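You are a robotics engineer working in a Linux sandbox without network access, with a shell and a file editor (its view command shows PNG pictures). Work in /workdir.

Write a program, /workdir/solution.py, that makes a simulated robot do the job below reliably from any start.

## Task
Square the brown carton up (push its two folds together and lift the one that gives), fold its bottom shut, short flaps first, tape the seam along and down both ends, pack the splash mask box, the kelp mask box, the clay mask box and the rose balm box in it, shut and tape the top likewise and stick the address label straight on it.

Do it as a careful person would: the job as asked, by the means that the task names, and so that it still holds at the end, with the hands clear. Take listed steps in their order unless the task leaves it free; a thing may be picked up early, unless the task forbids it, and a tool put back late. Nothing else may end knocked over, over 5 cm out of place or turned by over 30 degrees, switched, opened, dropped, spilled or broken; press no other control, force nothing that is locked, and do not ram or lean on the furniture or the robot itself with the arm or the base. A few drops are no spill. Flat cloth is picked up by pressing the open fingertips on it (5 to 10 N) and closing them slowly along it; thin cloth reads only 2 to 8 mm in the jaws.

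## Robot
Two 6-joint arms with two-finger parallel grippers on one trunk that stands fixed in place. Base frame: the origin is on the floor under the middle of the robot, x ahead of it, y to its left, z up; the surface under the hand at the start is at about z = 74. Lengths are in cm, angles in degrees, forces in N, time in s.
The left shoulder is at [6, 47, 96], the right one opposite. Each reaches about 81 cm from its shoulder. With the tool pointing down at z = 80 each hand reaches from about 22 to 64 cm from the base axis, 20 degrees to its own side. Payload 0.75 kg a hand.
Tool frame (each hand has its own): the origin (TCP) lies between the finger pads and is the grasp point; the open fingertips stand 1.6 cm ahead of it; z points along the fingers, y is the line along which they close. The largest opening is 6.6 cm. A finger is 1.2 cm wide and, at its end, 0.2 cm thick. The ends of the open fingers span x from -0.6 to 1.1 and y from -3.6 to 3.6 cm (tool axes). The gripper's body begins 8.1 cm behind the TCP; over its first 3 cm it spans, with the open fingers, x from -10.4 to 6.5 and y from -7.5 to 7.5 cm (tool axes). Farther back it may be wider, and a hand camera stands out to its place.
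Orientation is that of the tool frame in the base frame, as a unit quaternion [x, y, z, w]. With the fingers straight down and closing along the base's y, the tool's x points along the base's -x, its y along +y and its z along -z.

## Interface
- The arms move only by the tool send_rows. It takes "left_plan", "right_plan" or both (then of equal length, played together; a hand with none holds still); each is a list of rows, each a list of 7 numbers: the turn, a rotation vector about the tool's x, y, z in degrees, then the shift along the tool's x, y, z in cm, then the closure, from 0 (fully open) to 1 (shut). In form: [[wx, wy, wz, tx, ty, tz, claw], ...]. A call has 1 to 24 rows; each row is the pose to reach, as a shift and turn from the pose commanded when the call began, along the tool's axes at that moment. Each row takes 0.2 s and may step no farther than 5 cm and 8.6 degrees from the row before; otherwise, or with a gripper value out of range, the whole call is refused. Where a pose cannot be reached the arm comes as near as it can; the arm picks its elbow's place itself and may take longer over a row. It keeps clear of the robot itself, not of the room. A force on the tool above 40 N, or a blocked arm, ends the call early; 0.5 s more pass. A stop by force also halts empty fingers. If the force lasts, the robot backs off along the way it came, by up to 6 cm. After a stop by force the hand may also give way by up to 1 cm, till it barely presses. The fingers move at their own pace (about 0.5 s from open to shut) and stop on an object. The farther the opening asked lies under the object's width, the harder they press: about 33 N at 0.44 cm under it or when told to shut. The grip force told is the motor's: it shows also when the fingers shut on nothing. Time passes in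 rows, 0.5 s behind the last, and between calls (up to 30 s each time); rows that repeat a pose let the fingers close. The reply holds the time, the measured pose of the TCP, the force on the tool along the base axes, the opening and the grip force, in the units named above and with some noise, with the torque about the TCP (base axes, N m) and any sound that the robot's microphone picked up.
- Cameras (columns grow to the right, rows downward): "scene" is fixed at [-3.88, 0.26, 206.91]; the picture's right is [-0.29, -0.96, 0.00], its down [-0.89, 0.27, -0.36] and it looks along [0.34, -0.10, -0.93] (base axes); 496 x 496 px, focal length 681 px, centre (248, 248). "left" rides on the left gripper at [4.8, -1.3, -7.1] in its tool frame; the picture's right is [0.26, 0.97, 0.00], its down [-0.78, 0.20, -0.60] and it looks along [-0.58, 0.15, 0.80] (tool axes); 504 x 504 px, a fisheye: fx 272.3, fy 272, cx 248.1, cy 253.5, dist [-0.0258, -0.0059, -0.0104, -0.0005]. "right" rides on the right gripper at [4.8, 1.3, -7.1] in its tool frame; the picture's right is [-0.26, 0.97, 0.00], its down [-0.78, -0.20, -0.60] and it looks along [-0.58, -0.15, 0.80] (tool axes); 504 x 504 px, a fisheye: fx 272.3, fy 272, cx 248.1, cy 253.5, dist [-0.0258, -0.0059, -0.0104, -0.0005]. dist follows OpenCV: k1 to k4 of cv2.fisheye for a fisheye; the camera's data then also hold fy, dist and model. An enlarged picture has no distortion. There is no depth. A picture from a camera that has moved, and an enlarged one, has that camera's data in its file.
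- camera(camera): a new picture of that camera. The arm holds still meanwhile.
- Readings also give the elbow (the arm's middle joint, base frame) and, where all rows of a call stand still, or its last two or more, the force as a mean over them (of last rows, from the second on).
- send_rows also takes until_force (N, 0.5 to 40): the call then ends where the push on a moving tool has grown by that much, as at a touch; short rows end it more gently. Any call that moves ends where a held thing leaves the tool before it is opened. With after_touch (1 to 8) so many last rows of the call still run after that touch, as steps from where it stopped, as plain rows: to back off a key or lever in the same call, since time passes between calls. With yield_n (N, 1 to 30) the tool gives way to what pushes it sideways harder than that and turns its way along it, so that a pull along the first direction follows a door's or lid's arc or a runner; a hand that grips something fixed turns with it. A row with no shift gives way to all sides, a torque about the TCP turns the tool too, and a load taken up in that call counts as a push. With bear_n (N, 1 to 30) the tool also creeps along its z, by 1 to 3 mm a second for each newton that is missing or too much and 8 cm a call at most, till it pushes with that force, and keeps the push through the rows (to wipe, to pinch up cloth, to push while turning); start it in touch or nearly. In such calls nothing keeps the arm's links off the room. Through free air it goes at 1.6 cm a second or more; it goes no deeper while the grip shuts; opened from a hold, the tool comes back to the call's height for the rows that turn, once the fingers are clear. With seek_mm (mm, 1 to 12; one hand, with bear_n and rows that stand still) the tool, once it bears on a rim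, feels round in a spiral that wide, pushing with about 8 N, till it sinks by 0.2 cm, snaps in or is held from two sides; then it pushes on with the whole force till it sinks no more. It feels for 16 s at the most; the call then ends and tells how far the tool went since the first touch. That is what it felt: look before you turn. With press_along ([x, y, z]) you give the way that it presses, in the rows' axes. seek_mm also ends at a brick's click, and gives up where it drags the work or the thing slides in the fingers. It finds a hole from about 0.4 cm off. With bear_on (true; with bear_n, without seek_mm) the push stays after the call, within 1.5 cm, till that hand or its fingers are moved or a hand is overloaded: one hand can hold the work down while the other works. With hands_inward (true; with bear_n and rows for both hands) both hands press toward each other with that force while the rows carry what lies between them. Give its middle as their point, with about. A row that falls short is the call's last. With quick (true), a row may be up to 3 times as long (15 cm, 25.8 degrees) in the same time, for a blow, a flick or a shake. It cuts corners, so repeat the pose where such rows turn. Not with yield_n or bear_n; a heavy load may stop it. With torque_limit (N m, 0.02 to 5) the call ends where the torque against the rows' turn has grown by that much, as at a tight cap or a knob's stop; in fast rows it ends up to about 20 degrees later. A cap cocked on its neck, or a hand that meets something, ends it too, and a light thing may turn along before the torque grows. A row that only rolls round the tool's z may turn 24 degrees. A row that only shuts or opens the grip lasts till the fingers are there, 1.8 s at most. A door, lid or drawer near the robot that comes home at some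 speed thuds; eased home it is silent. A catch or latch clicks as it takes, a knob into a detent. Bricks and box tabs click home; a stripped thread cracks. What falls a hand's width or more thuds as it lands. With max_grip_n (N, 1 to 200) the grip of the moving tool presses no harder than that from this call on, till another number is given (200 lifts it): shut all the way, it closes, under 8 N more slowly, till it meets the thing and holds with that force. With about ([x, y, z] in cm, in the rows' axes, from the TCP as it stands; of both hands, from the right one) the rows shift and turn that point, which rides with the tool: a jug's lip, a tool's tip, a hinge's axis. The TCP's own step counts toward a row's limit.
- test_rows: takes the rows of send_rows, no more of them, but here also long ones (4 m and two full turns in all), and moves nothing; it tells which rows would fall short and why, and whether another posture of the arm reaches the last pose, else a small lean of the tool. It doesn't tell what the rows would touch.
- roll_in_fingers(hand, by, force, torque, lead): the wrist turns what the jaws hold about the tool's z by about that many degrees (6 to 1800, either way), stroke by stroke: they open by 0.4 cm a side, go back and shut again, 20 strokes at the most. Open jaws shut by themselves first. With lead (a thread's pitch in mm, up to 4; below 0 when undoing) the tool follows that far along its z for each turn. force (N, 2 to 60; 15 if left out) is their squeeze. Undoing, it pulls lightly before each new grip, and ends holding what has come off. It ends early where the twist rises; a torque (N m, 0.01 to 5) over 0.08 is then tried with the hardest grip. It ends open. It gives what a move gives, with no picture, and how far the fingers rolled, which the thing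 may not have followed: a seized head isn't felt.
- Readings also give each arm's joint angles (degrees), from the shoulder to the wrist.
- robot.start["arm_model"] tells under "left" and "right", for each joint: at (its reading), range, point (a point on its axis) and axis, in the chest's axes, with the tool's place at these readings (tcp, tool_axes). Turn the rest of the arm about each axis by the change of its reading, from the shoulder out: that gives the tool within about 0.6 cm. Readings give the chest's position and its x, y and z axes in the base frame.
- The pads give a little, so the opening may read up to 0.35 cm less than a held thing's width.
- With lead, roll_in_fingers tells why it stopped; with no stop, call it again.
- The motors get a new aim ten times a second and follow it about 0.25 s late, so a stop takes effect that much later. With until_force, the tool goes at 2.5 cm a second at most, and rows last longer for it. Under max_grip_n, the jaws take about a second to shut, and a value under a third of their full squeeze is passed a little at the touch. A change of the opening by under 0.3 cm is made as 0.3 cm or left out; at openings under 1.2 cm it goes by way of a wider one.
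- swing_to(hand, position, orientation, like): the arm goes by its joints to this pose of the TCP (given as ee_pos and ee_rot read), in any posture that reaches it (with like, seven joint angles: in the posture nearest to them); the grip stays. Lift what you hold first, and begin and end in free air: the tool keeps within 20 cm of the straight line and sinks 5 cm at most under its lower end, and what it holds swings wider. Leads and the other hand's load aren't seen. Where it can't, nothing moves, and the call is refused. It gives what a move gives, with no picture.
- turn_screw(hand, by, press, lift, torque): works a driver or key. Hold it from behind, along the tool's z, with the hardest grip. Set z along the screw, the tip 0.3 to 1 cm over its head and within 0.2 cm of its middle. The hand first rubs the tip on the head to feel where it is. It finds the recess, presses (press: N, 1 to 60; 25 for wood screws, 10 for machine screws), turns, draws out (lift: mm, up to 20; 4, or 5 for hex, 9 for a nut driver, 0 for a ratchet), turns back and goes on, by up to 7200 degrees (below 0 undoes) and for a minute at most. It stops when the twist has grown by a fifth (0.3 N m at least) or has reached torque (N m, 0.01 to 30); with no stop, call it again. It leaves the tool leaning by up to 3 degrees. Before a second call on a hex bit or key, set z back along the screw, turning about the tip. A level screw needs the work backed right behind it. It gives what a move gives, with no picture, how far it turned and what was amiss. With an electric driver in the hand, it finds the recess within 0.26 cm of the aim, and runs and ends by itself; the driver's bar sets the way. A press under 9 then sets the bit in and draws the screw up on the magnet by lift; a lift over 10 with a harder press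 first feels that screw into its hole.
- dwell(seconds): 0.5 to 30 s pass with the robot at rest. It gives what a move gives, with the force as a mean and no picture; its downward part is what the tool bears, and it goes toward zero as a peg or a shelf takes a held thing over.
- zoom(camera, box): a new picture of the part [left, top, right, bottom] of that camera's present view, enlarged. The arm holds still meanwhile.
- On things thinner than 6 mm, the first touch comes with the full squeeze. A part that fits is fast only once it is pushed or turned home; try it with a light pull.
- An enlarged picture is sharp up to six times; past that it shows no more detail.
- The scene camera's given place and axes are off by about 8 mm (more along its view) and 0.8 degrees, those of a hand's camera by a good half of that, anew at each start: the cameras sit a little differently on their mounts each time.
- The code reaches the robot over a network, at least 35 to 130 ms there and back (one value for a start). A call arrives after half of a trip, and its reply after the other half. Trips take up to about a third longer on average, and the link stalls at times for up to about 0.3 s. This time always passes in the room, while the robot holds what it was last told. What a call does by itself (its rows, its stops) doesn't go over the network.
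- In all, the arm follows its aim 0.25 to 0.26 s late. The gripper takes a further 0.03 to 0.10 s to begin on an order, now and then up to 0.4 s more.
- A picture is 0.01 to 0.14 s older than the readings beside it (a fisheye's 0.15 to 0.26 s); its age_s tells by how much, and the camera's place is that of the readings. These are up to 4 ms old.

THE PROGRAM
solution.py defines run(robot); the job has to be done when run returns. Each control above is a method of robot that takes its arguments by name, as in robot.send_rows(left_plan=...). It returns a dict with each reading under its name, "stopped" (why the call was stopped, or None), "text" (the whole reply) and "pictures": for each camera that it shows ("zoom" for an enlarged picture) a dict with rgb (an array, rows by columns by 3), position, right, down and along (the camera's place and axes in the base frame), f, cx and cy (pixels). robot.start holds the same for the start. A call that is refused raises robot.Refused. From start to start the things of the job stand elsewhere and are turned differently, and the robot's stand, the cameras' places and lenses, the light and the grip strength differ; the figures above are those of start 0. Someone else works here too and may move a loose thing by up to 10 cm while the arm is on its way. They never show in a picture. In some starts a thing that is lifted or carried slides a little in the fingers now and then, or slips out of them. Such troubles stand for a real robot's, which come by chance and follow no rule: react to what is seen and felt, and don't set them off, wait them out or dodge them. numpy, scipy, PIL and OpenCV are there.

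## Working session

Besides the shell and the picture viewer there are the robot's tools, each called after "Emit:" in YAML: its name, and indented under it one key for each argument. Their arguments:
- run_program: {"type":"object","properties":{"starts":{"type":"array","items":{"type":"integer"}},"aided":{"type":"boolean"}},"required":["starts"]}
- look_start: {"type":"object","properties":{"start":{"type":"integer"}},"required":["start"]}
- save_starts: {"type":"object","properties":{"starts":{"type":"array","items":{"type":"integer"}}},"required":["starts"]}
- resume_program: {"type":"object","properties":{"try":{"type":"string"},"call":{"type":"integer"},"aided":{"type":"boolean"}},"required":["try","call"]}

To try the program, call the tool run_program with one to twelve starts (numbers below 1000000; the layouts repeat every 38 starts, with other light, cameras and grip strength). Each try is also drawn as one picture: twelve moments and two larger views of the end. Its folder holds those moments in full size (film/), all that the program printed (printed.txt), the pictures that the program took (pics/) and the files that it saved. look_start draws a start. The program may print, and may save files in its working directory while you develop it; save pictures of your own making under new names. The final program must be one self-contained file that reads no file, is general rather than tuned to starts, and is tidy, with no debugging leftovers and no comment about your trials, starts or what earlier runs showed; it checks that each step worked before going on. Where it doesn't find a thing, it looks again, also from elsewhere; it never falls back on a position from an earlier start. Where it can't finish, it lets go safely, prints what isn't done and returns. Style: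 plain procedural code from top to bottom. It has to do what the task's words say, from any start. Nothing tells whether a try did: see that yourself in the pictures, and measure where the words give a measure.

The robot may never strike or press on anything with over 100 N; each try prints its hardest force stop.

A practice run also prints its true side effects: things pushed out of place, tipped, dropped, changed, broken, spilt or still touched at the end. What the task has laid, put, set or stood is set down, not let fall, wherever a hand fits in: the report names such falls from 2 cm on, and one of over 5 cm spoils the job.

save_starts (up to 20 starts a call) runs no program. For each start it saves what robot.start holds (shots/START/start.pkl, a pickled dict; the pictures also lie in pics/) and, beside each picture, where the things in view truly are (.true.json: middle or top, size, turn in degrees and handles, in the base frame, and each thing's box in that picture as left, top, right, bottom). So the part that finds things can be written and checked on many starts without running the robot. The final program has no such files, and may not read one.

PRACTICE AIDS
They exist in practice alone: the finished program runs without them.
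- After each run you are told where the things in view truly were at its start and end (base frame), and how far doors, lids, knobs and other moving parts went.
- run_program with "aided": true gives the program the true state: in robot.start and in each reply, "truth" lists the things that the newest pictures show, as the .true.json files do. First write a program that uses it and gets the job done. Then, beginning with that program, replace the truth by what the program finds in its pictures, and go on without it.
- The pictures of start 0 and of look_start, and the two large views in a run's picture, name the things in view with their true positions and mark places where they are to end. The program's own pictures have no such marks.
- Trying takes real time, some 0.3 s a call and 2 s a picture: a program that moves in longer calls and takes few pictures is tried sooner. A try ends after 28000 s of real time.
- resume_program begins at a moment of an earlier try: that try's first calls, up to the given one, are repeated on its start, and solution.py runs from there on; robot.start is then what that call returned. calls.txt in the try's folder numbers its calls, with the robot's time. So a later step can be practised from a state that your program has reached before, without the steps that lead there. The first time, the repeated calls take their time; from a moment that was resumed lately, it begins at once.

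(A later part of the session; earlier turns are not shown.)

Emit:
run_program:
  starts: [9,12,17,19,36,20,29,24]
  aided: true

```text
start 9: the program ran to its end; ended at 119 s after 78 calls; force stops 0; side effects: none; picture: runs/068_start9/film.png
truly, at the start (base frame, cm): brown carton middle [45.2, -33.2, 74.2], turned -79.0 degrees; splash mask box middle [36.7, -11.5, 76.3], turned -5.0 degrees; brown carton inside top [40.3, -34.1, 81.8], turned -79.0 degrees; kelp mask box middle [58.1, -8.1, 75.8], turned 170.0 degrees; clay mask box middle [42.9, 2.9, 76.3], turned -45.0 degrees; rose balm box middle [32.9, 10.0, 75.6], turned -100.0 degrees; address label middle [54.6, 7.0, 81.5], turned -96.0 degrees; brown carton back bottom flap middle [38.8, -49.7, 75.1], turned to 0.0 degrees (shut 90.0, open 0.0); brown carton back wall middle [48.0, -47.9, 75.1], turned to 178.0 degrees (shut 90.0, open 0.0); small pink bowl middle [38.2, 26.7, 75.8], turned -90.0 degrees; brown carton front bottom flap middle [36.0, -34.9, 74.2], turned to 0.0 degrees (shut 90.0, open 0.0); label feeder middle [57.2, 6.7, 77.7], turned -96.0 degrees; brown carton left bottom flap middle [35.7, -31.4, 74.8], turned to 0.0 degrees (shut 90.0, open 0.0); brown carton left wall middle [44.5, -29.7, 74.8], turned to 2.0 degrees (shut 90.0, open 0.0); brown carton back top flap middle [57.2, -46.2, 75.1], turned to 0.0 degrees (shut 90.0, open 0.0); brown carton front top flap middle [54.4, -31.4, 74.2], turned to 0.0 degrees (shut 90.0, open 0.0)
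truly, at the end (base frame, cm): brown carton middle [45.2, -33.2, 74.2], turned -79.0 degrees; splash mask box middle [36.7, -11.5, 76.3], turned -5.0 degrees; brown carton inside top [40.3, -34.1, 81.8], turned -79.0 degrees; kelp mask box middle [58.1, -8.1, 75.8], turned 170.0 degrees; clay mask box middle [42.9, 2.9, 76.3], turned -45.0 degrees; rose balm box middle [32.9, 10.0, 75.6], turned -100.0 degrees; address label middle [54.6, 7.0, 81.5], turned -96.0 degrees; brown carton back bottom flap middle [38.8, -49.7, 75.1], turned to 0.0 degrees (shut 90.0, open 0.0); brown carton back wall middle [48.0, -47.9, 75.1], turned to 178.0 degrees (shut 90.0, open 0.0); bamboo tray middle [47.7, 50.2, 75.5], turned -90.0 degrees; kelp oil vial middle [34.7, 34.2, 76.8], turned -90.0 degrees; brown carton front bottom flap middle [36.0, -34.9, 74.2], turned to 0.0 degrees (shut 90.0, open 0.0); white clay brush middle [54.5, 31.7, 81.0], turned -90.0 degrees; brown carton left bottom flap middle [35.7, -31.4, 74.8], turned to 0.0 degrees (shut 90.0, open 0.0); brown carton back top flap middle [57.2, -46.2, 75.1], turned to 0.0 degrees (shut 90.0, open 0.0); red tape gun middle [57.5, -71.3, 76.9], turned -9.0 degrees
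truly, parts that move: brown carton back bottom flap turns from 90 (shut) to 0 (open) degrees: 0 at the start, 0 to 0 on the way, 0 at the end; brown carton back wall turns from 90 (shut) to 0 (open) degrees: 178 at the start, 178 to 178 on the way, 178 at the end; brown carton front bottom flap turns from 90 (shut) to 0 (open) degrees: 0 at the start, 0 to 0 on the way, 0 at the end; brown carton left bottom flap turns from 90 (shut) to 0 (open) degrees: 0 at the start, 0 to 0 on the way, 0 at the end; brown carton left wall turns from 90 (shut) to 0 (open) degrees: 2 at the start, 2 to 2 on the way, 2 at the end; brown carton back top flap turns from 90 (shut) to 0 (open) degrees: 0 at the start, 0 to 0 on the way, 0 at the end; brown carton front top flap turns from 90 (shut) to 0 (open) degrees: 0 at the start, 0 to 0 on the way, 0 at the end; brown carton left top flap turns from 90 (shut) to 0 (open) degrees: 0 at the start, 0 to 0 on the way, 0 at the end
26 77s
SAVED state 119.1

start 12: the program ran to its end; ended at 120 s after 78 calls; force stops 0; side effects: none; picture: runs/068_start12/film.png
truly, at the start (base frame, cm): splash mask box middle [43.1, 3.4, 76.3], turned -2.0 degrees; brown carton inside top [42.9, -13.6, 81.8], turned -103.0 degrees; kelp mask box middle [60.5, 5.1, 75.8], turned 178.0 degrees; clay mask box middle [57.4, 21.7, 76.3], turned 19.0 degrees; rose balm box middle [47.7, 12.7, 75.6], turned 165.0 degrees; address label middle [66.9, 16.2, 81.5], turned -83.0 degrees; brown carton left bottom flap middle [39.7, -9.3, 74.8], turned to 0.0 degrees (shut 90.0, open 0.0); brown carton front bottom flap middle [38.6, -12.6, 74.2], turned to 0.0 degrees (shut 90.0, open 0.0); brown carton back bottom flap middle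 [35.1, -27.2, 75.1], turned to 0.0 degrees (shut 90.0, open 0.0); brown carton left wall middle [48.5, -11.3, 74.8], turned to 2.0 degrees (shut 90.0, open 0.0); brown carton back wall middle [44.2, -29.4, 75.1], turned to 178.0 degrees (shut 90.0, open 0.0); brown carton left top flap middle [57.3, -13.4, 74.8], turned to 0.0 degrees (shut 90.0, open 0.0); brown carton front top flap middle [56.8, -16.9, 74.2], turned to 0.0 degrees (shut 90.0, open 0.0)
truly, at the end (base frame, cm): brown carton middle [47.7, -14.8, 74.2], turned -103.0 degrees; splash mask box middle [43.1, 3.4, 76.3], turned -2.0 degrees; brown carton inside top [42.9, -13.6, 81.8], turned -103.0 degrees; kelp mask box middle [60.5, 5.1, 75.8], turned 178.0 degrees; clay mask box middle [57.4, 21.7, 76.3], turned 19.0 degrees; rose balm box middle [47.7, 12.7, 75.6], turned 165.0 degrees; address label middle [66.9, 16.2, 81.5], turned -83.0 degrees; kelp oil vial middle [39.7, 49.2, 76.8], turned -90.0 degrees; pink massage stone middle [53.2, 46.8, 78.5], turned -90.0 degrees; small pink bowl middle [43.2, 41.7, 75.8], turned -90.0 degrees; white clay brush middle [59.5, 46.7, 81.0], turned -90.0 degrees; bamboo tray middle [52.7, 65.2, 75.5], turned -90.0 degrees; jade face roller middle [65.1, 46.8, 80.8], turned -90.0 degrees; drying stand middle [58.7, 46.7, 75.5], turned -90.0 degrees; brown carton right bottom flap middle [34.7, -30.7, 74.4], turned to -0.0 degrees (shut 90.0, open 0.0); brown carton right wall middle [43.4, -32.8, 74.4], turned to 2.0 degrees (shut 90.0, open 0.0)
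truly, parts that move: brown carton left bottom flap turns from 90 (shut) to 0 (open) degrees: 0 at the start, 0 to 0 on the way, 0 at the end; brown carton front bottom flap turns from 90 (shut) to 0 (open) degrees: 0 at the start, 0 to 0 on the way, 0 at the end; brown carton back bottom flap turns from 90 (shut) to 0 (open) degrees: 0 at the start, 0 to 0 on the way, 0 at the end; brown carton left wall turns from 90 (shut) to 0 (open) degrees: 2 at the start, 2 to 2 on the way, 2 at the end; brown carton back wall turns from 90 (shut) to 0 (open) degrees: 178 at the start, 178 to 178 on the way, 178 at the end; brown carton left top flap turns from 90 (shut) to 0 (open) degrees: 0 at the start, 0 to 0 on the way, 0 at the end; brown carton front top flap turns from 90 (shut) to 0 (open) degrees: 0 at the start, 0 to 0 on the way, 0 at the end; brown carton back top flap turns from 90 (shut) to 0 (open) degrees: 0 at the start, 0 to 0 on the way, 0 at the end
26 77s
SAVED state 119.9

start 17: the program ran to its end; ended at 113 s after 78 calls; force stops 0; side effects: none; picture: runs/068_start17/film.png
truly, at the start (base frame, cm): brown carton middle [41.2, -8.3, 74.2], turned -90.0 degrees; splash mask box middle [35.7, 9.8, 76.3], turned 0.0 degrees; brown carton inside top [36.2, -8.3, 81.8], turned -90.0 degrees; kelp mask box middle [58.6, 9.8, 75.8], turned -82.0 degrees; clay mask box middle [42.7, 16.5, 76.3], turned -96.0 degrees; rose balm box middle [41.0, 25.3, 75.6], turned -36.0 degrees; address label middle [52.7, 22.8, 81.5], turned -90.0 degrees; brown carton back wall middle [41.2, -23.2, 75.1], turned to 178.0 degrees (shut 90.0, open 0.0); brown carton back bottom flap middle [31.8, -23.2, 75.1], turned to 0.0 degrees (shut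 90.0, open 0.0); brown carton front bottom flap middle [31.8, -8.3, 74.2], turned to 0.0 degrees (shut 90.0, open 0.0); brown carton back top flap middle [50.6, -23.2, 75.1], turned to 0.0 degrees (shut 90.0, open 0.0); brown carton left wall middle [41.2, -4.7, 74.8], turned to 2.0 degrees (shut 90.0, open 0.0); brown carton left bottom flap middle [32.2, -4.7, 74.8], turned to 0.0 degrees (shut 90.0, open 0.0); brown carton front top flap middle [50.6, -8.3, 74.2], turned to 0.0 degrees (shut 90.0, open 0.0); brown carton left top flap middle [50.2, -4.7, 74.8], turned to 0.0 degrees (shut 90.0, open 0.0); label feeder middle [55.3, 22.7, 77.7], turned -90.0 degrees
truly, at the end (base frame, cm): brown carton middle [41.2, -8.3, 74.2], turned -90.0 degrees; splash mask box middle [35.7, 9.8, 76.3], turned 0.0 degrees; brown carton inside top [36.2, -8.3, 81.8], turned -90.0 degrees; kelp mask box middle [58.6, 9.8, 75.8], turned -82.0 degrees; clay mask box middle [42.7, 16.5, 76.3], turned -96.0 degrees; rose balm box middle [41.0, 25.3, 75.6], turned -36.0 degrees; address label middle [52.7, 22.8, 81.5], turned -90.0 degrees; white clay brush middle [49.5, 51.7, 81.0], turned -90.0 degrees; pink massage stone middle [43.2, 51.8, 78.5], turned -90.0 degrees; kelp oil vial middle [29.7, 54.2, 76.8], turned -90.0 degrees; small pink bowl middle [33.2, 46.7, 75.8], turned -90.0 degrees; jade face roller middle [55.1, 51.8, 80.8], turned -90.0 degrees; red tape gun middle [43.6, -49.4, 76.9], turned 10.0 degrees; drying stand middle [48.7, 51.7, 75.5], turned -90.0 degrees; bamboo tray middle [42.7, 70.2, 75.5], turned -90.0 degrees
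truly, parts that move: brown carton back wall turns from 90 (shut) to 0 (open) degrees: 178 at the start, 178 to 178 on the way, 178 at the end; brown carton back bottom flap turns from 90 (shut) to 0 (open) degrees: 0 at the start, 0 to 0 on the way, 0 at the end; brown carton front bottom flap turns from 90 (shut) to 0 (open) degrees: 0 at the start, 0 to 0 on the way, 0 at the end; brown carton back top flap turns from 90 (shut) to 0 (open) degrees: 0 at the start, 0 to 0 on the way, 0 at the end; brown carton left wall turns from 90 (shut) to 0 (open) degrees: 2 at the start, 2 to 2 on the way, 2 at the end; brown carton left bottom flap turns from 90 (shut) to 0 (open) degrees: 0 at the start, 0 to 0 on the way, 0 at the end; brown carton front top flap turns from 90 (shut) to 0 (open) degrees: 0 at the start, 0 to 0 on the way, 0 at the end; brown carton left top flap turns from 90 (shut) to 0 (open) degrees: 0 at the start, 0 to 0 on the way, 0 at the end
26 71s
SAVED state 113.1

start 19: the program ran to its end; ended at 120 s after 78 calls; force stops 0; side effects: none; picture: runs/068_start19/film.png
truly, at the start (base frame, cm): brown carton middle [34.6, -9.3, 74.2], turned -66.0 degrees; splash mask box middle [33.9, 9.0, 76.3], turned 12.0 degrees; brown carton inside top [30.0, -11.3, 81.8], turned -66.0 degrees; kelp mask box middle [63.2, 16.5, 75.8], turned -105.0 degrees; clay mask box middle [31.2, 17.9, 76.3], turned 22.0 degrees; rose balm box middle [34.2, 29.3, 75.6], turned -23.0 degrees; address label middle [48.0, 25.5, 81.5], turned -96.0 degrees; label feeder middle [50.6, 25.2, 77.7], turned -96.0 degrees; white clay brush middle [49.5, 51.7, 81.0], turned -90.0 degrees; pink massage stone middle [43.2, 51.8, 78.5], turned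 -90.0 degrees; small pink bowl middle [33.2, 46.7, 75.8], turned -90.0 degrees; jade face roller middle [55.1, 51.8, 80.8], turned -90.0 degrees; brown carton left bottom flap middle [24.9, -9.8, 74.8], turned to 0.0 degrees (shut 90.0, open 0.0); brown carton left wall middle [33.1, -6.1, 74.8], turned to 2.0 degrees (shut 90.0, open 0.0); brown carton front bottom flap middle [26.0, -13.1, 74.2], turned to 0.0 degrees (shut 90.0, open 0.0); drying stand middle [48.7, 51.7, 75.5], turned -90.0 degrees
truly, at the end (base frame, cm): brown carton middle [34.6, -9.3, 74.2], turned -66.0 degrees; splash mask box middle [33.9, 9.0, 76.3], turned 12.0 degrees; brown carton inside top [30.0, -11.3, 81.8], turned -66.0 degrees; kelp mask box middle [63.2, 16.5, 75.8], turned -105.0 degrees; clay mask box middle [31.2, 17.9, 76.3], turned 22.0 degrees; rose balm box middle [34.2, 29.3, 75.6], turned -23.0 degrees; address label middle [48.0, 25.5, 81.5], turned -96.0 degrees; white clay brush middle [49.5, 51.7, 81.0], turned -90.0 degrees; pink massage stone middle [43.2, 51.8, 78.5], turned -90.0 degrees; kelp oil vial middle [29.7, 54.2, 76.8], turned -90.0 degrees; small pink bowl middle [33.2, 46.7, 75.8], turned -90.0 degrees; jade face roller middle [55.1, 51.8, 80.8], turned -90.0 degrees; drying stand middle [48.7, 51.7, 75.5], turned -90.0 degrees; red tape gun middle [46.8, -47.4, 76.9], turned 28.0 degrees; bamboo tray middle [42.7, 70.2, 75.5], turned -90.0 degrees; brown carton right bottom flap middle [33.9, -29.9, 74.4], turned to -0.0 degrees (shut 90.0, open 0.0)
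truly, parts that move: brown carton left bottom flap turns from 90 (shut) to 0 (open) degrees: 0 at the start, 0 to 0 on the way, 0 at the end; brown carton left wall turns from 90 (shut) to 0 (open) degrees: 2 at the start, 2 to 2 on the way, 2 at the end; brown carton front bottom flap turns from 90 (shut) to 0 (open) degrees: 0 at the start, 0 to 0 on the way, 0 at the end; brown carton left top flap turns from 90 (shut) to 0 (open) degrees: 0 at the start, 0 to 0 on the way, 0 at the end; brown carton back bottom flap turns from 90 (shut) to 0 (open) degrees: 0 at the start, 0 to 0 on the way, 0 at the end; brown carton front top flap turns from 90 (shut) to 0 (open) degrees: 0 at the start, 0 to 0 on the way, 0 at the end; brown carton back wall turns from 90 (shut) to 0 (open) degrees: 178 at the start, 178 to 178 on the way, 178 at the end; brown carton back top flap turns from 90 (shut) to 0 (open) degrees: 0 at the start, 0 to 0 on the way, 0 at the end
26 77s
SAVED state 119.5

start 36: the program ran to its end; ended at 118 s after 78 calls; force stops 0; side effects: none; picture: runs/068_start36/film.png
truly, at the start (base frame, cm): splash mask box middle [38.5, -7.4, 76.3], turned 166.0 degrees; brown carton inside top [41.2, -23.3, 81.8], turned -90.0 degrees; kelp mask box middle [45.1, 17.4, 75.8], turned -108.0 degrees; clay mask box middle [45.5, 2.0, 76.3], turned 40.0 degrees; rose balm box middle [33.8, 15.5, 75.6], turned -60.0 degrees; address label middle [57.7, 7.8, 81.5], turned -90.0 degrees; small pink bowl middle [38.2, 31.7, 75.8], turned -90.0 degrees; brown carton left bottom flap middle [37.2, -19.7, 74.8], turned to 0.0 degrees (shut 90.0, open 0.0); brown carton front bottom flap middle [36.8, -23.3, 74.2], turned to 0.0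 degrees (shut 90.0, open 0.0); brown carton left wall middle [46.2, -19.7, 74.8], turned to 2.0 degrees (shut 90.0, open 0.0); label feeder middle [60.3, 7.7, 77.7], turned -90.0 degrees; pink massage stone middle [48.2, 36.8, 78.5], turned -90.0 degrees; brown carton back bottom flap middle [36.8, -38.2, 75.1], turned to 0.0 degrees (shut 90.0, open 0.0); kelp oil vial middle [34.7, 39.2, 76.8], turned -90.0 degrees; white clay brush middle [54.5, 36.7, 81.0], turned -90.0 degrees; brown carton left top flap middle [55.2, -19.7, 74.8], turned to 0.0 degrees (shut 90.0, open 0.0)
truly, at the end (base frame, cm): brown carton middle [46.2, -23.3, 74.2], turned -90.0 degrees; splash mask box middle [38.5, -7.4, 76.3], turned 166.0 degrees; brown carton inside top [41.2, -23.3, 81.8], turned -90.0 degrees; kelp mask box middle [45.1, 17.4, 75.8], turned -108.0 degrees; clay mask box middle [45.5, 2.0, 76.3], turned 40.0 degrees; rose balm box middle [33.8, 15.5, 75.6], turned -60.0 degrees; address label middle [57.7, 7.8, 81.5], turned -90.0 degrees; kelp oil vial middle [34.7, 39.2, 76.8], turned -90.0 degrees; red tape gun middle [48.6, -64.4, 76.9], turned 10.0 degrees; bamboo tray middle [47.7, 55.2, 75.5], turned -90.0 degrees; pink massage stone middle [48.2, 36.8, 78.5], turned -90.0 degrees; brown carton back bottom flap middle [36.8, -38.2, 75.1], turned to 0.0 degrees (shut 90.0, open 0.0); white clay brush middle [54.5, 36.7, 81.0], turned -90.0 degrees; brown carton back wall middle [46.2, -38.2, 75.1], turned to 178.0 degrees (shut 90.0, open 0.0); small pink bowl middle [38.2, 31.7, 75.8], turned -90.0 degrees; jade face roller middle [60.1, 36.8, 80.8], turned -90.0 degrees
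truly, parts that move: brown carton left bottom flap turns from 90 (shut) to 0 (open) degrees: 0 at the start, 0 to 0 on the way, 0 at the end; brown carton front bottom flap turns from 90 (shut) to 0 (open) degrees: 0 at the start, 0 to 0 on the way, 0 at the end; brown carton left wall turns from 90 (shut) to 0 (open) degrees: 2 at the start, 2 to 2 on the way, 2 at the end; brown carton back bottom flap turns from 90 (shut) to 0 (open) degrees: 0 at the start, 0 to 0 on the way, 0 at the end; brown carton left top flap turns from 90 (shut) to 0 (open) degrees: 0 at the start, 0 to 0 on the way, 0 at the end; brown carton back wall turns from 90 (shut) to 0 (open) degrees: 178 at the start, 178 to 178 on the way, 178 at the end; brown carton front top flap turns from 90 (shut) to 0 (open) degrees: 0 at the start, 0 to 0 on the way, 0 at the end; brown carton back top flap turns from 90 (shut) to 0 (open) degrees: 0 at the start, 0 to 0 on the way, 0 at the end
26 78s
SAVED state 118.1

start 20: the program ran to its end; ended at 116 s after 78 calls; force stops 0; side effects: none; picture: runs/068_start20/film.png
truly, at the start (base frame, cm): brown carton middle [54.2, -19.6, 74.2], turned -81.0 degrees; splash mask box middle [34.8, 6.1, 76.3], turned 108.0 degrees; brown carton inside top [49.3, -20.4, 81.8], turned -81.0 degrees; kelp mask box middle [51.7, 7.5, 75.8], turned -4.0 degrees; clay mask box middle [45.9, 19.2, 76.3], turned -11.0 degrees; rose balm box middle [32.6, 21.9, 75.6], turned -93.0 degrees; address label middle [59.3, 20.0, 81.5], turned -81.0 degrees; brown carton left bottom flap middle [44.7, -17.6, 74.8], turned to 0.0 degrees (shut 90.0, open 0.0); brown carton front bottom flap middle [44.9, -21.1, 74.2], turned to 0.0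 degrees (shut 90.0, open 0.0); brown carton left wall middle [53.6, -16.1, 74.8], turned to 2.0 degrees (shut 90.0, open 0.0); brown carton back bottom flap middle [47.4, -35.9, 75.1], turned to 0.0 degrees (shut 90.0, open 0.0); bamboo tray middle [47.7, 65.2, 75.5], turned -90.0 degrees; kelp oil vial middle [34.7, 49.2, 76.8], turned -90.0 degrees; brown carton back wall middle [56.7, -34.4, 75.1], turned to 178.0 degrees (shut 90.0, open 0.0); brown carton left top flap middle [62.5, -14.6, 74.8], turned to 0.0 degrees (shut 90.0, open 0.0); pink massage stone middle [48.2, 46.8, 78.5], turned -90.0 degrees
truly, at the end (base frame, cm): brown carton middle [54.2, -19.6, 74.2], turned -81.0 degrees; splash mask box middle [34.8, 6.1, 76.3], turned 108.0 degrees; brown carton inside top [49.3, -20.4, 81.8], turned -81.0 degrees; kelp mask box middle [51.7, 7.5, 75.8], turned -4.0 degrees; clay mask box middle [45.9, 19.2, 76.3], turned -11.0 degrees; rose balm box middle [32.6, 21.9, 75.6], turned -93.0 degrees; address label middle [59.3, 20.0, 81.5], turned -81.0 degrees; kelp oil vial middle [34.7, 49.2, 76.8], turned -90.0 degrees; pink massage stone middle [48.2, 46.8, 78.5], turned -90.0 degrees; white clay brush middle [54.5, 46.7, 81.0], turned -90.0 degrees; red tape gun middle [48.2, -55.8, 76.9], turned -6.0 degrees; small pink bowl middle [38.2, 41.7, 75.8], turned -90.0 degrees; jade face roller middle [60.1, 46.8, 80.8], turned -90.0 degrees; bamboo tray middle [47.7, 65.2, 75.5], turned -90.0 degrees; drying stand middle [53.7, 46.7, 75.5], turned -90.0 degrees; brown carton back bottom flap middle [47.4, -35.9, 75.1], turned to 0.0 degrees (shut 90.0, open 0.0)
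truly, parts that move: brown carton left bottom flap turns from 90 (shut) to 0 (open) degrees: 0 at the start, 0 to 0 on the way, 0 at the end; brown carton front bottom flap turns from 90 (shut) to 0 (open) degrees: 0 at the start, 0 to 0 on the way, 0 at the end; brown carton left wall turns from 90 (shut) to 0 (open) degrees: 2 at the start, 2 to 2 on the way, 2 at the end; brown carton back bottom flap turns from 90 (shut) to 0 (open) degrees: 0 at the start, 0 to 0 on the way, 0 at the end; brown carton back wall turns from 90 (shut) to 0 (open) degrees: 178 at the start, 178 to 178 on the way, 178 at the end; brown carton left top flap turns from 90 (shut) to 0 (open) degrees: 0 at the start, 0 to 0 on the way, 0 at the end; brown carton front top flap turns from 90 (shut) to 0 (open) degrees: 0 at the start, 0 to 0 on the way, 0 at the end; brown carton back top flap turns from 90 (shut) to 0 (open) degrees: 0 at the start, 0 to 0 on the way, 0 at the end
26 74s
SAVED state 115.9

start 29: the program ran to its end; ended at 113 s after 78 calls; force stops 0; side effects: none; picture: runs/068_start29/film.png
truly, at the start (base frame, cm): splash mask box middle [37.1, -10.2, 76.3], turned -17.0 degrees; brown carton inside top [33.8, -31.7, 81.8], turned -69.0 degrees; kelp mask box middle [68.8, -21.6, 75.8], turned 58.0 degrees; clay mask box middle [38.2, 0.5, 76.3], turned 113.0 degrees; rose balm box middle [50.6, 5.5, 75.6], turned 125.0 degrees; address label middle [61.1, 3.8, 81.5], turned -103.0 degrees; bamboo tray middle [47.7, 50.2, 75.5], turned -90.0 degrees; kelp oil vial middle [34.7, 34.2, 76.8], turned -90.0 degrees; brown carton left bottom flap middle [28.8, -29.9, 74.8], turned to 0.0 degrees (shut 90.0, open 0.0); brown carton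 front bottom flap middle [29.7, -33.3, 74.2], turned to 0.0 degrees (shut 90.0, open 0.0); pink massage stone middle [48.2, 31.8, 78.5], turned -90.0 degrees; brown carton left wall middle [37.2, -26.6, 74.8], turned to 2.0 degrees (shut 90.0, open 0.0); white clay brush middle [54.5, 31.7, 81.0], turned -90.0 degrees; brown carton back bottom flap middle [35.2, -47.2, 75.1], turned to 0.0 degrees (shut 90.0, open 0.0); brown carton back wall middle [43.9, -43.8, 75.1], turned to 178.0 degrees (shut 90.0, open 0.0); brown carton left top flap middle [45.5, -23.3, 74.8], turned to 0.0 degrees (shut 90.0, open 0.0)
truly, at the end (base frame, cm): brown carton middle [38.5, -29.9, 74.2], turned -69.0 degrees; splash mask box middle [37.1, -10.2, 76.3], turned -17.0 degrees; brown carton inside top [33.8, -31.7, 81.8], turned -69.0 degrees; kelp mask box middle [68.8, -21.6, 75.8], turned 58.0 degrees; clay mask box middle [38.2, 0.5, 76.3], turned 113.0 degrees; rose balm box middle [50.6, 5.5, 75.6], turned 125.0 degrees; address label middle [61.1, 3.8, 81.5], turned -103.0 degrees; brown carton back bottom flap middle [35.2, -47.2, 75.1], turned to 0.0 degrees (shut 90.0, open 0.0); brown carton back wall middle [43.9, -43.8, 75.1], turned to 178.0 degrees (shut 90.0, open 0.0); bamboo tray middle [47.7, 50.2, 75.5], turned -90.0 degrees; kelp oil vial middle [34.7, 34.2, 76.8], turned -90.0 degrees; red tape gun middle [54.8, -68.6, 76.9], turned 11.0 degrees; brown carton front bottom flap middle [29.7, -33.3, 74.2], turned to 0.0 degrees (shut 90.0, open 0.0); brown carton back top flap middle [52.7, -40.4, 75.1], turned to 0.0 degrees (shut 90.0, open 0.0); pink massage stone middle [48.2, 31.8, 78.5], turned -90.0 degrees; white clay brush middle [54.5, 31.7, 81.0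], turned -90.0 degrees
truly, parts that move: brown carton left bottom flap turns from 90 (shut) to 0 (open) degrees: 0 at the start, 0 to 0 on the way, 0 at the end; brown carton front bottom flap turns from 90 (shut) to 0 (open) degrees: 0 at the start, 0 to 0 on the way, 0 at the end; brown carton left wall turns from 90 (shut) to 0 (open) degrees: 2 at the start, 2 to 2 on the way, 2 at the end; brown carton back bottom flap turns from 90 (shut) to 0 (open) degrees: 0 at the start, 0 to 0 on the way, 0 at the end; brown carton back wall turns from 90 (shut) to 0 (open) degrees: 178 at the start, 178 to 178 on the way, 178 at the end; brown carton left top flap turns from 90 (shut) to 0 (open) degrees: 0 at the start, 0 to 0 on the way, 0 at the end; brown carton front top flap turns from 90 (shut) to 0 (open) degrees: 0 at the start, 0 to 0 on the way, 0 at the end; brown carton back top flap turns from 90 (shut) to 0 (open) degrees: 0 at the start, 0 to 0 on the way, 0 at the end
26 74s
SAVED state 112.8

start 24: the program ran to its end; ended at 119 s after 78 calls; force stops 0; side effects: none; picture: runs/068_start24/film.png
truly, at the start (base frame, cm): brown carton middle [46.2, -3.3, 74.2], turned -90.0 degrees; splash mask box middle [47.6, 17.2, 76.3], turned 78.0 degrees; brown carton inside top [41.2, -3.3, 81.8], turned -90.0 degrees; kelp mask box middle [65.0, 14.0, 75.8], turned 129.0 degrees; clay mask box middle [46.6, 33.3, 76.3], turned -170.0 degrees; rose balm box middle [32.3, 23.3, 75.6], turned 86.0 degrees; address label middle [57.7, 27.8, 81.5], turned -90.0 degrees; brown carton front bottom flap middle [36.8, -3.3, 74.2], turned to 0.0 degrees (shut 90.0, open 0.0); brown carton back bottom flap middle [36.8, -18.2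, 75.1], turned to 0.0 degrees (shut 90.0, open 0.0); brown carton left bottom flap middle [37.2, 0.3, 74.8], turned to 0.0 degrees (shut 90.0, open 0.0); brown carton back wall middle [46.2, -18.2, 75.1], turned to 178.0 degrees (shut 90.0, open 0.0); brown carton left wall middle [46.2, 0.3, 74.8], turned to 2.0 degrees (shut 90.0, open 0.0); label feeder middle [60.3, 27.7, 77.7], turned -90.0 degrees; small pink bowl middle [38.2, 51.7, 75.8], turned -90.0 degrees; brown carton front top flap middle [55.6, -3.3, 74.2], turned to 0.0 degrees (shut 90.0, open 0.0); brown carton left top flap middle [55.2, 0.3, 74.8], turned to 0.0 degrees (shut 90.0, open 0.0)
truly, at the end (base frame, cm): brown carton middle [46.2, -3.3, 74.2], turned -90.0 degrees; splash mask box middle [47.6, 17.2, 76.3], turned 78.0 degrees; brown carton inside top [41.2, -3.3, 81.8], turned -90.0 degrees; kelp mask box middle [65.0, 14.0, 75.8], turned 129.0 degrees; clay mask box middle [46.6, 33.3, 76.3], turned -170.0 degrees; rose balm box middle [32.3, 23.3, 75.6], turned 86.0 degrees; address label middle [57.7, 27.8, 81.5], turned -90.0 degrees; kelp oil vial middle [34.7, 59.2, 76.8], turned -90.0 degrees; pink massage stone middle [48.2, 56.8, 78.5], turned -90.0 degrees; small pink bowl middle [38.2, 51.7, 75.8], turned -90.0 degrees; white clay brush middle [54.5, 56.7, 81.0], turned -90.0 degrees; jade face roller middle [60.1, 56.8, 80.8], turned -90.0 degrees; red tape gun middle [48.6, -44.4, 76.9], turned 10.0 degrees; drying stand middle [53.7, 56.7, 75.5], turned -90.0 degrees; bamboo tray middle [47.7, 75.2, 75.5], turned -90.0 degrees
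truly, parts that move: brown carton front bottom flap turns from 90 (shut) to 0 (open) degrees: 0 at the start, 0 to 0 on the way, 0 at the end; brown carton back bottom flap turns from 90 (shut) to 0 (open) degrees: 0 at the start, 0 to 0 on the way, 0 at the end; brown carton left bottom flap turns from 90 (shut) to 0 (open) degrees: 0 at the start, 0 to 0 on the way, 0 at the end; brown carton back wall turns from 90 (shut) to 0 (open) degrees: 178 at the start, 178 to 178 on the way, 178 at the end; brown carton left wall turns from 90 (shut) to 0 (open) degrees: 2 at the start, 2 to 2 on the way, 2 at the end; brown carton front top flap turns from 90 (shut) to 0 (open) degrees: 0 at the start, 0 to 0 on the way, 0 at the end; brown carton left top flap turns from 90 (shut) to 0 (open) degrees: 0 at the start, 0 to 0 on the way, 0 at the end; brown carton back top flap turns from 90 (shut) to 0 (open) degrees: 0 at the start, 0 to 0 on the way, 0 at the end
26 74s
SAVED state 119.4
```

```bash
cd /workdir && ls && wc -l src/*.py dev/*.py
```

```text
__pycache__
dev
pics
runs
shots
solution.py
src
start0
view
  357 src/a_motion.py
  289 src/b_vision.py
   85 dev/ba.py
   37 dev/choose.py
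    8 dev/col.py
  668 dev/core.py
   22 dev/dev.py
   20 dev/fitk.py
   19 dev/hand.py
   23 dev/io2.py
   14 dev/kfit.py
   47 dev/kin.py
   23 dev/lay.py
  330 dev/lib.py
   22 dev/maps.py
   10 dev/mont.py
   20 dev/mont0.py
   24 dev/search1.py
   10 dev/search2.py
    6 dev/tape_util.py
 2034 total
```

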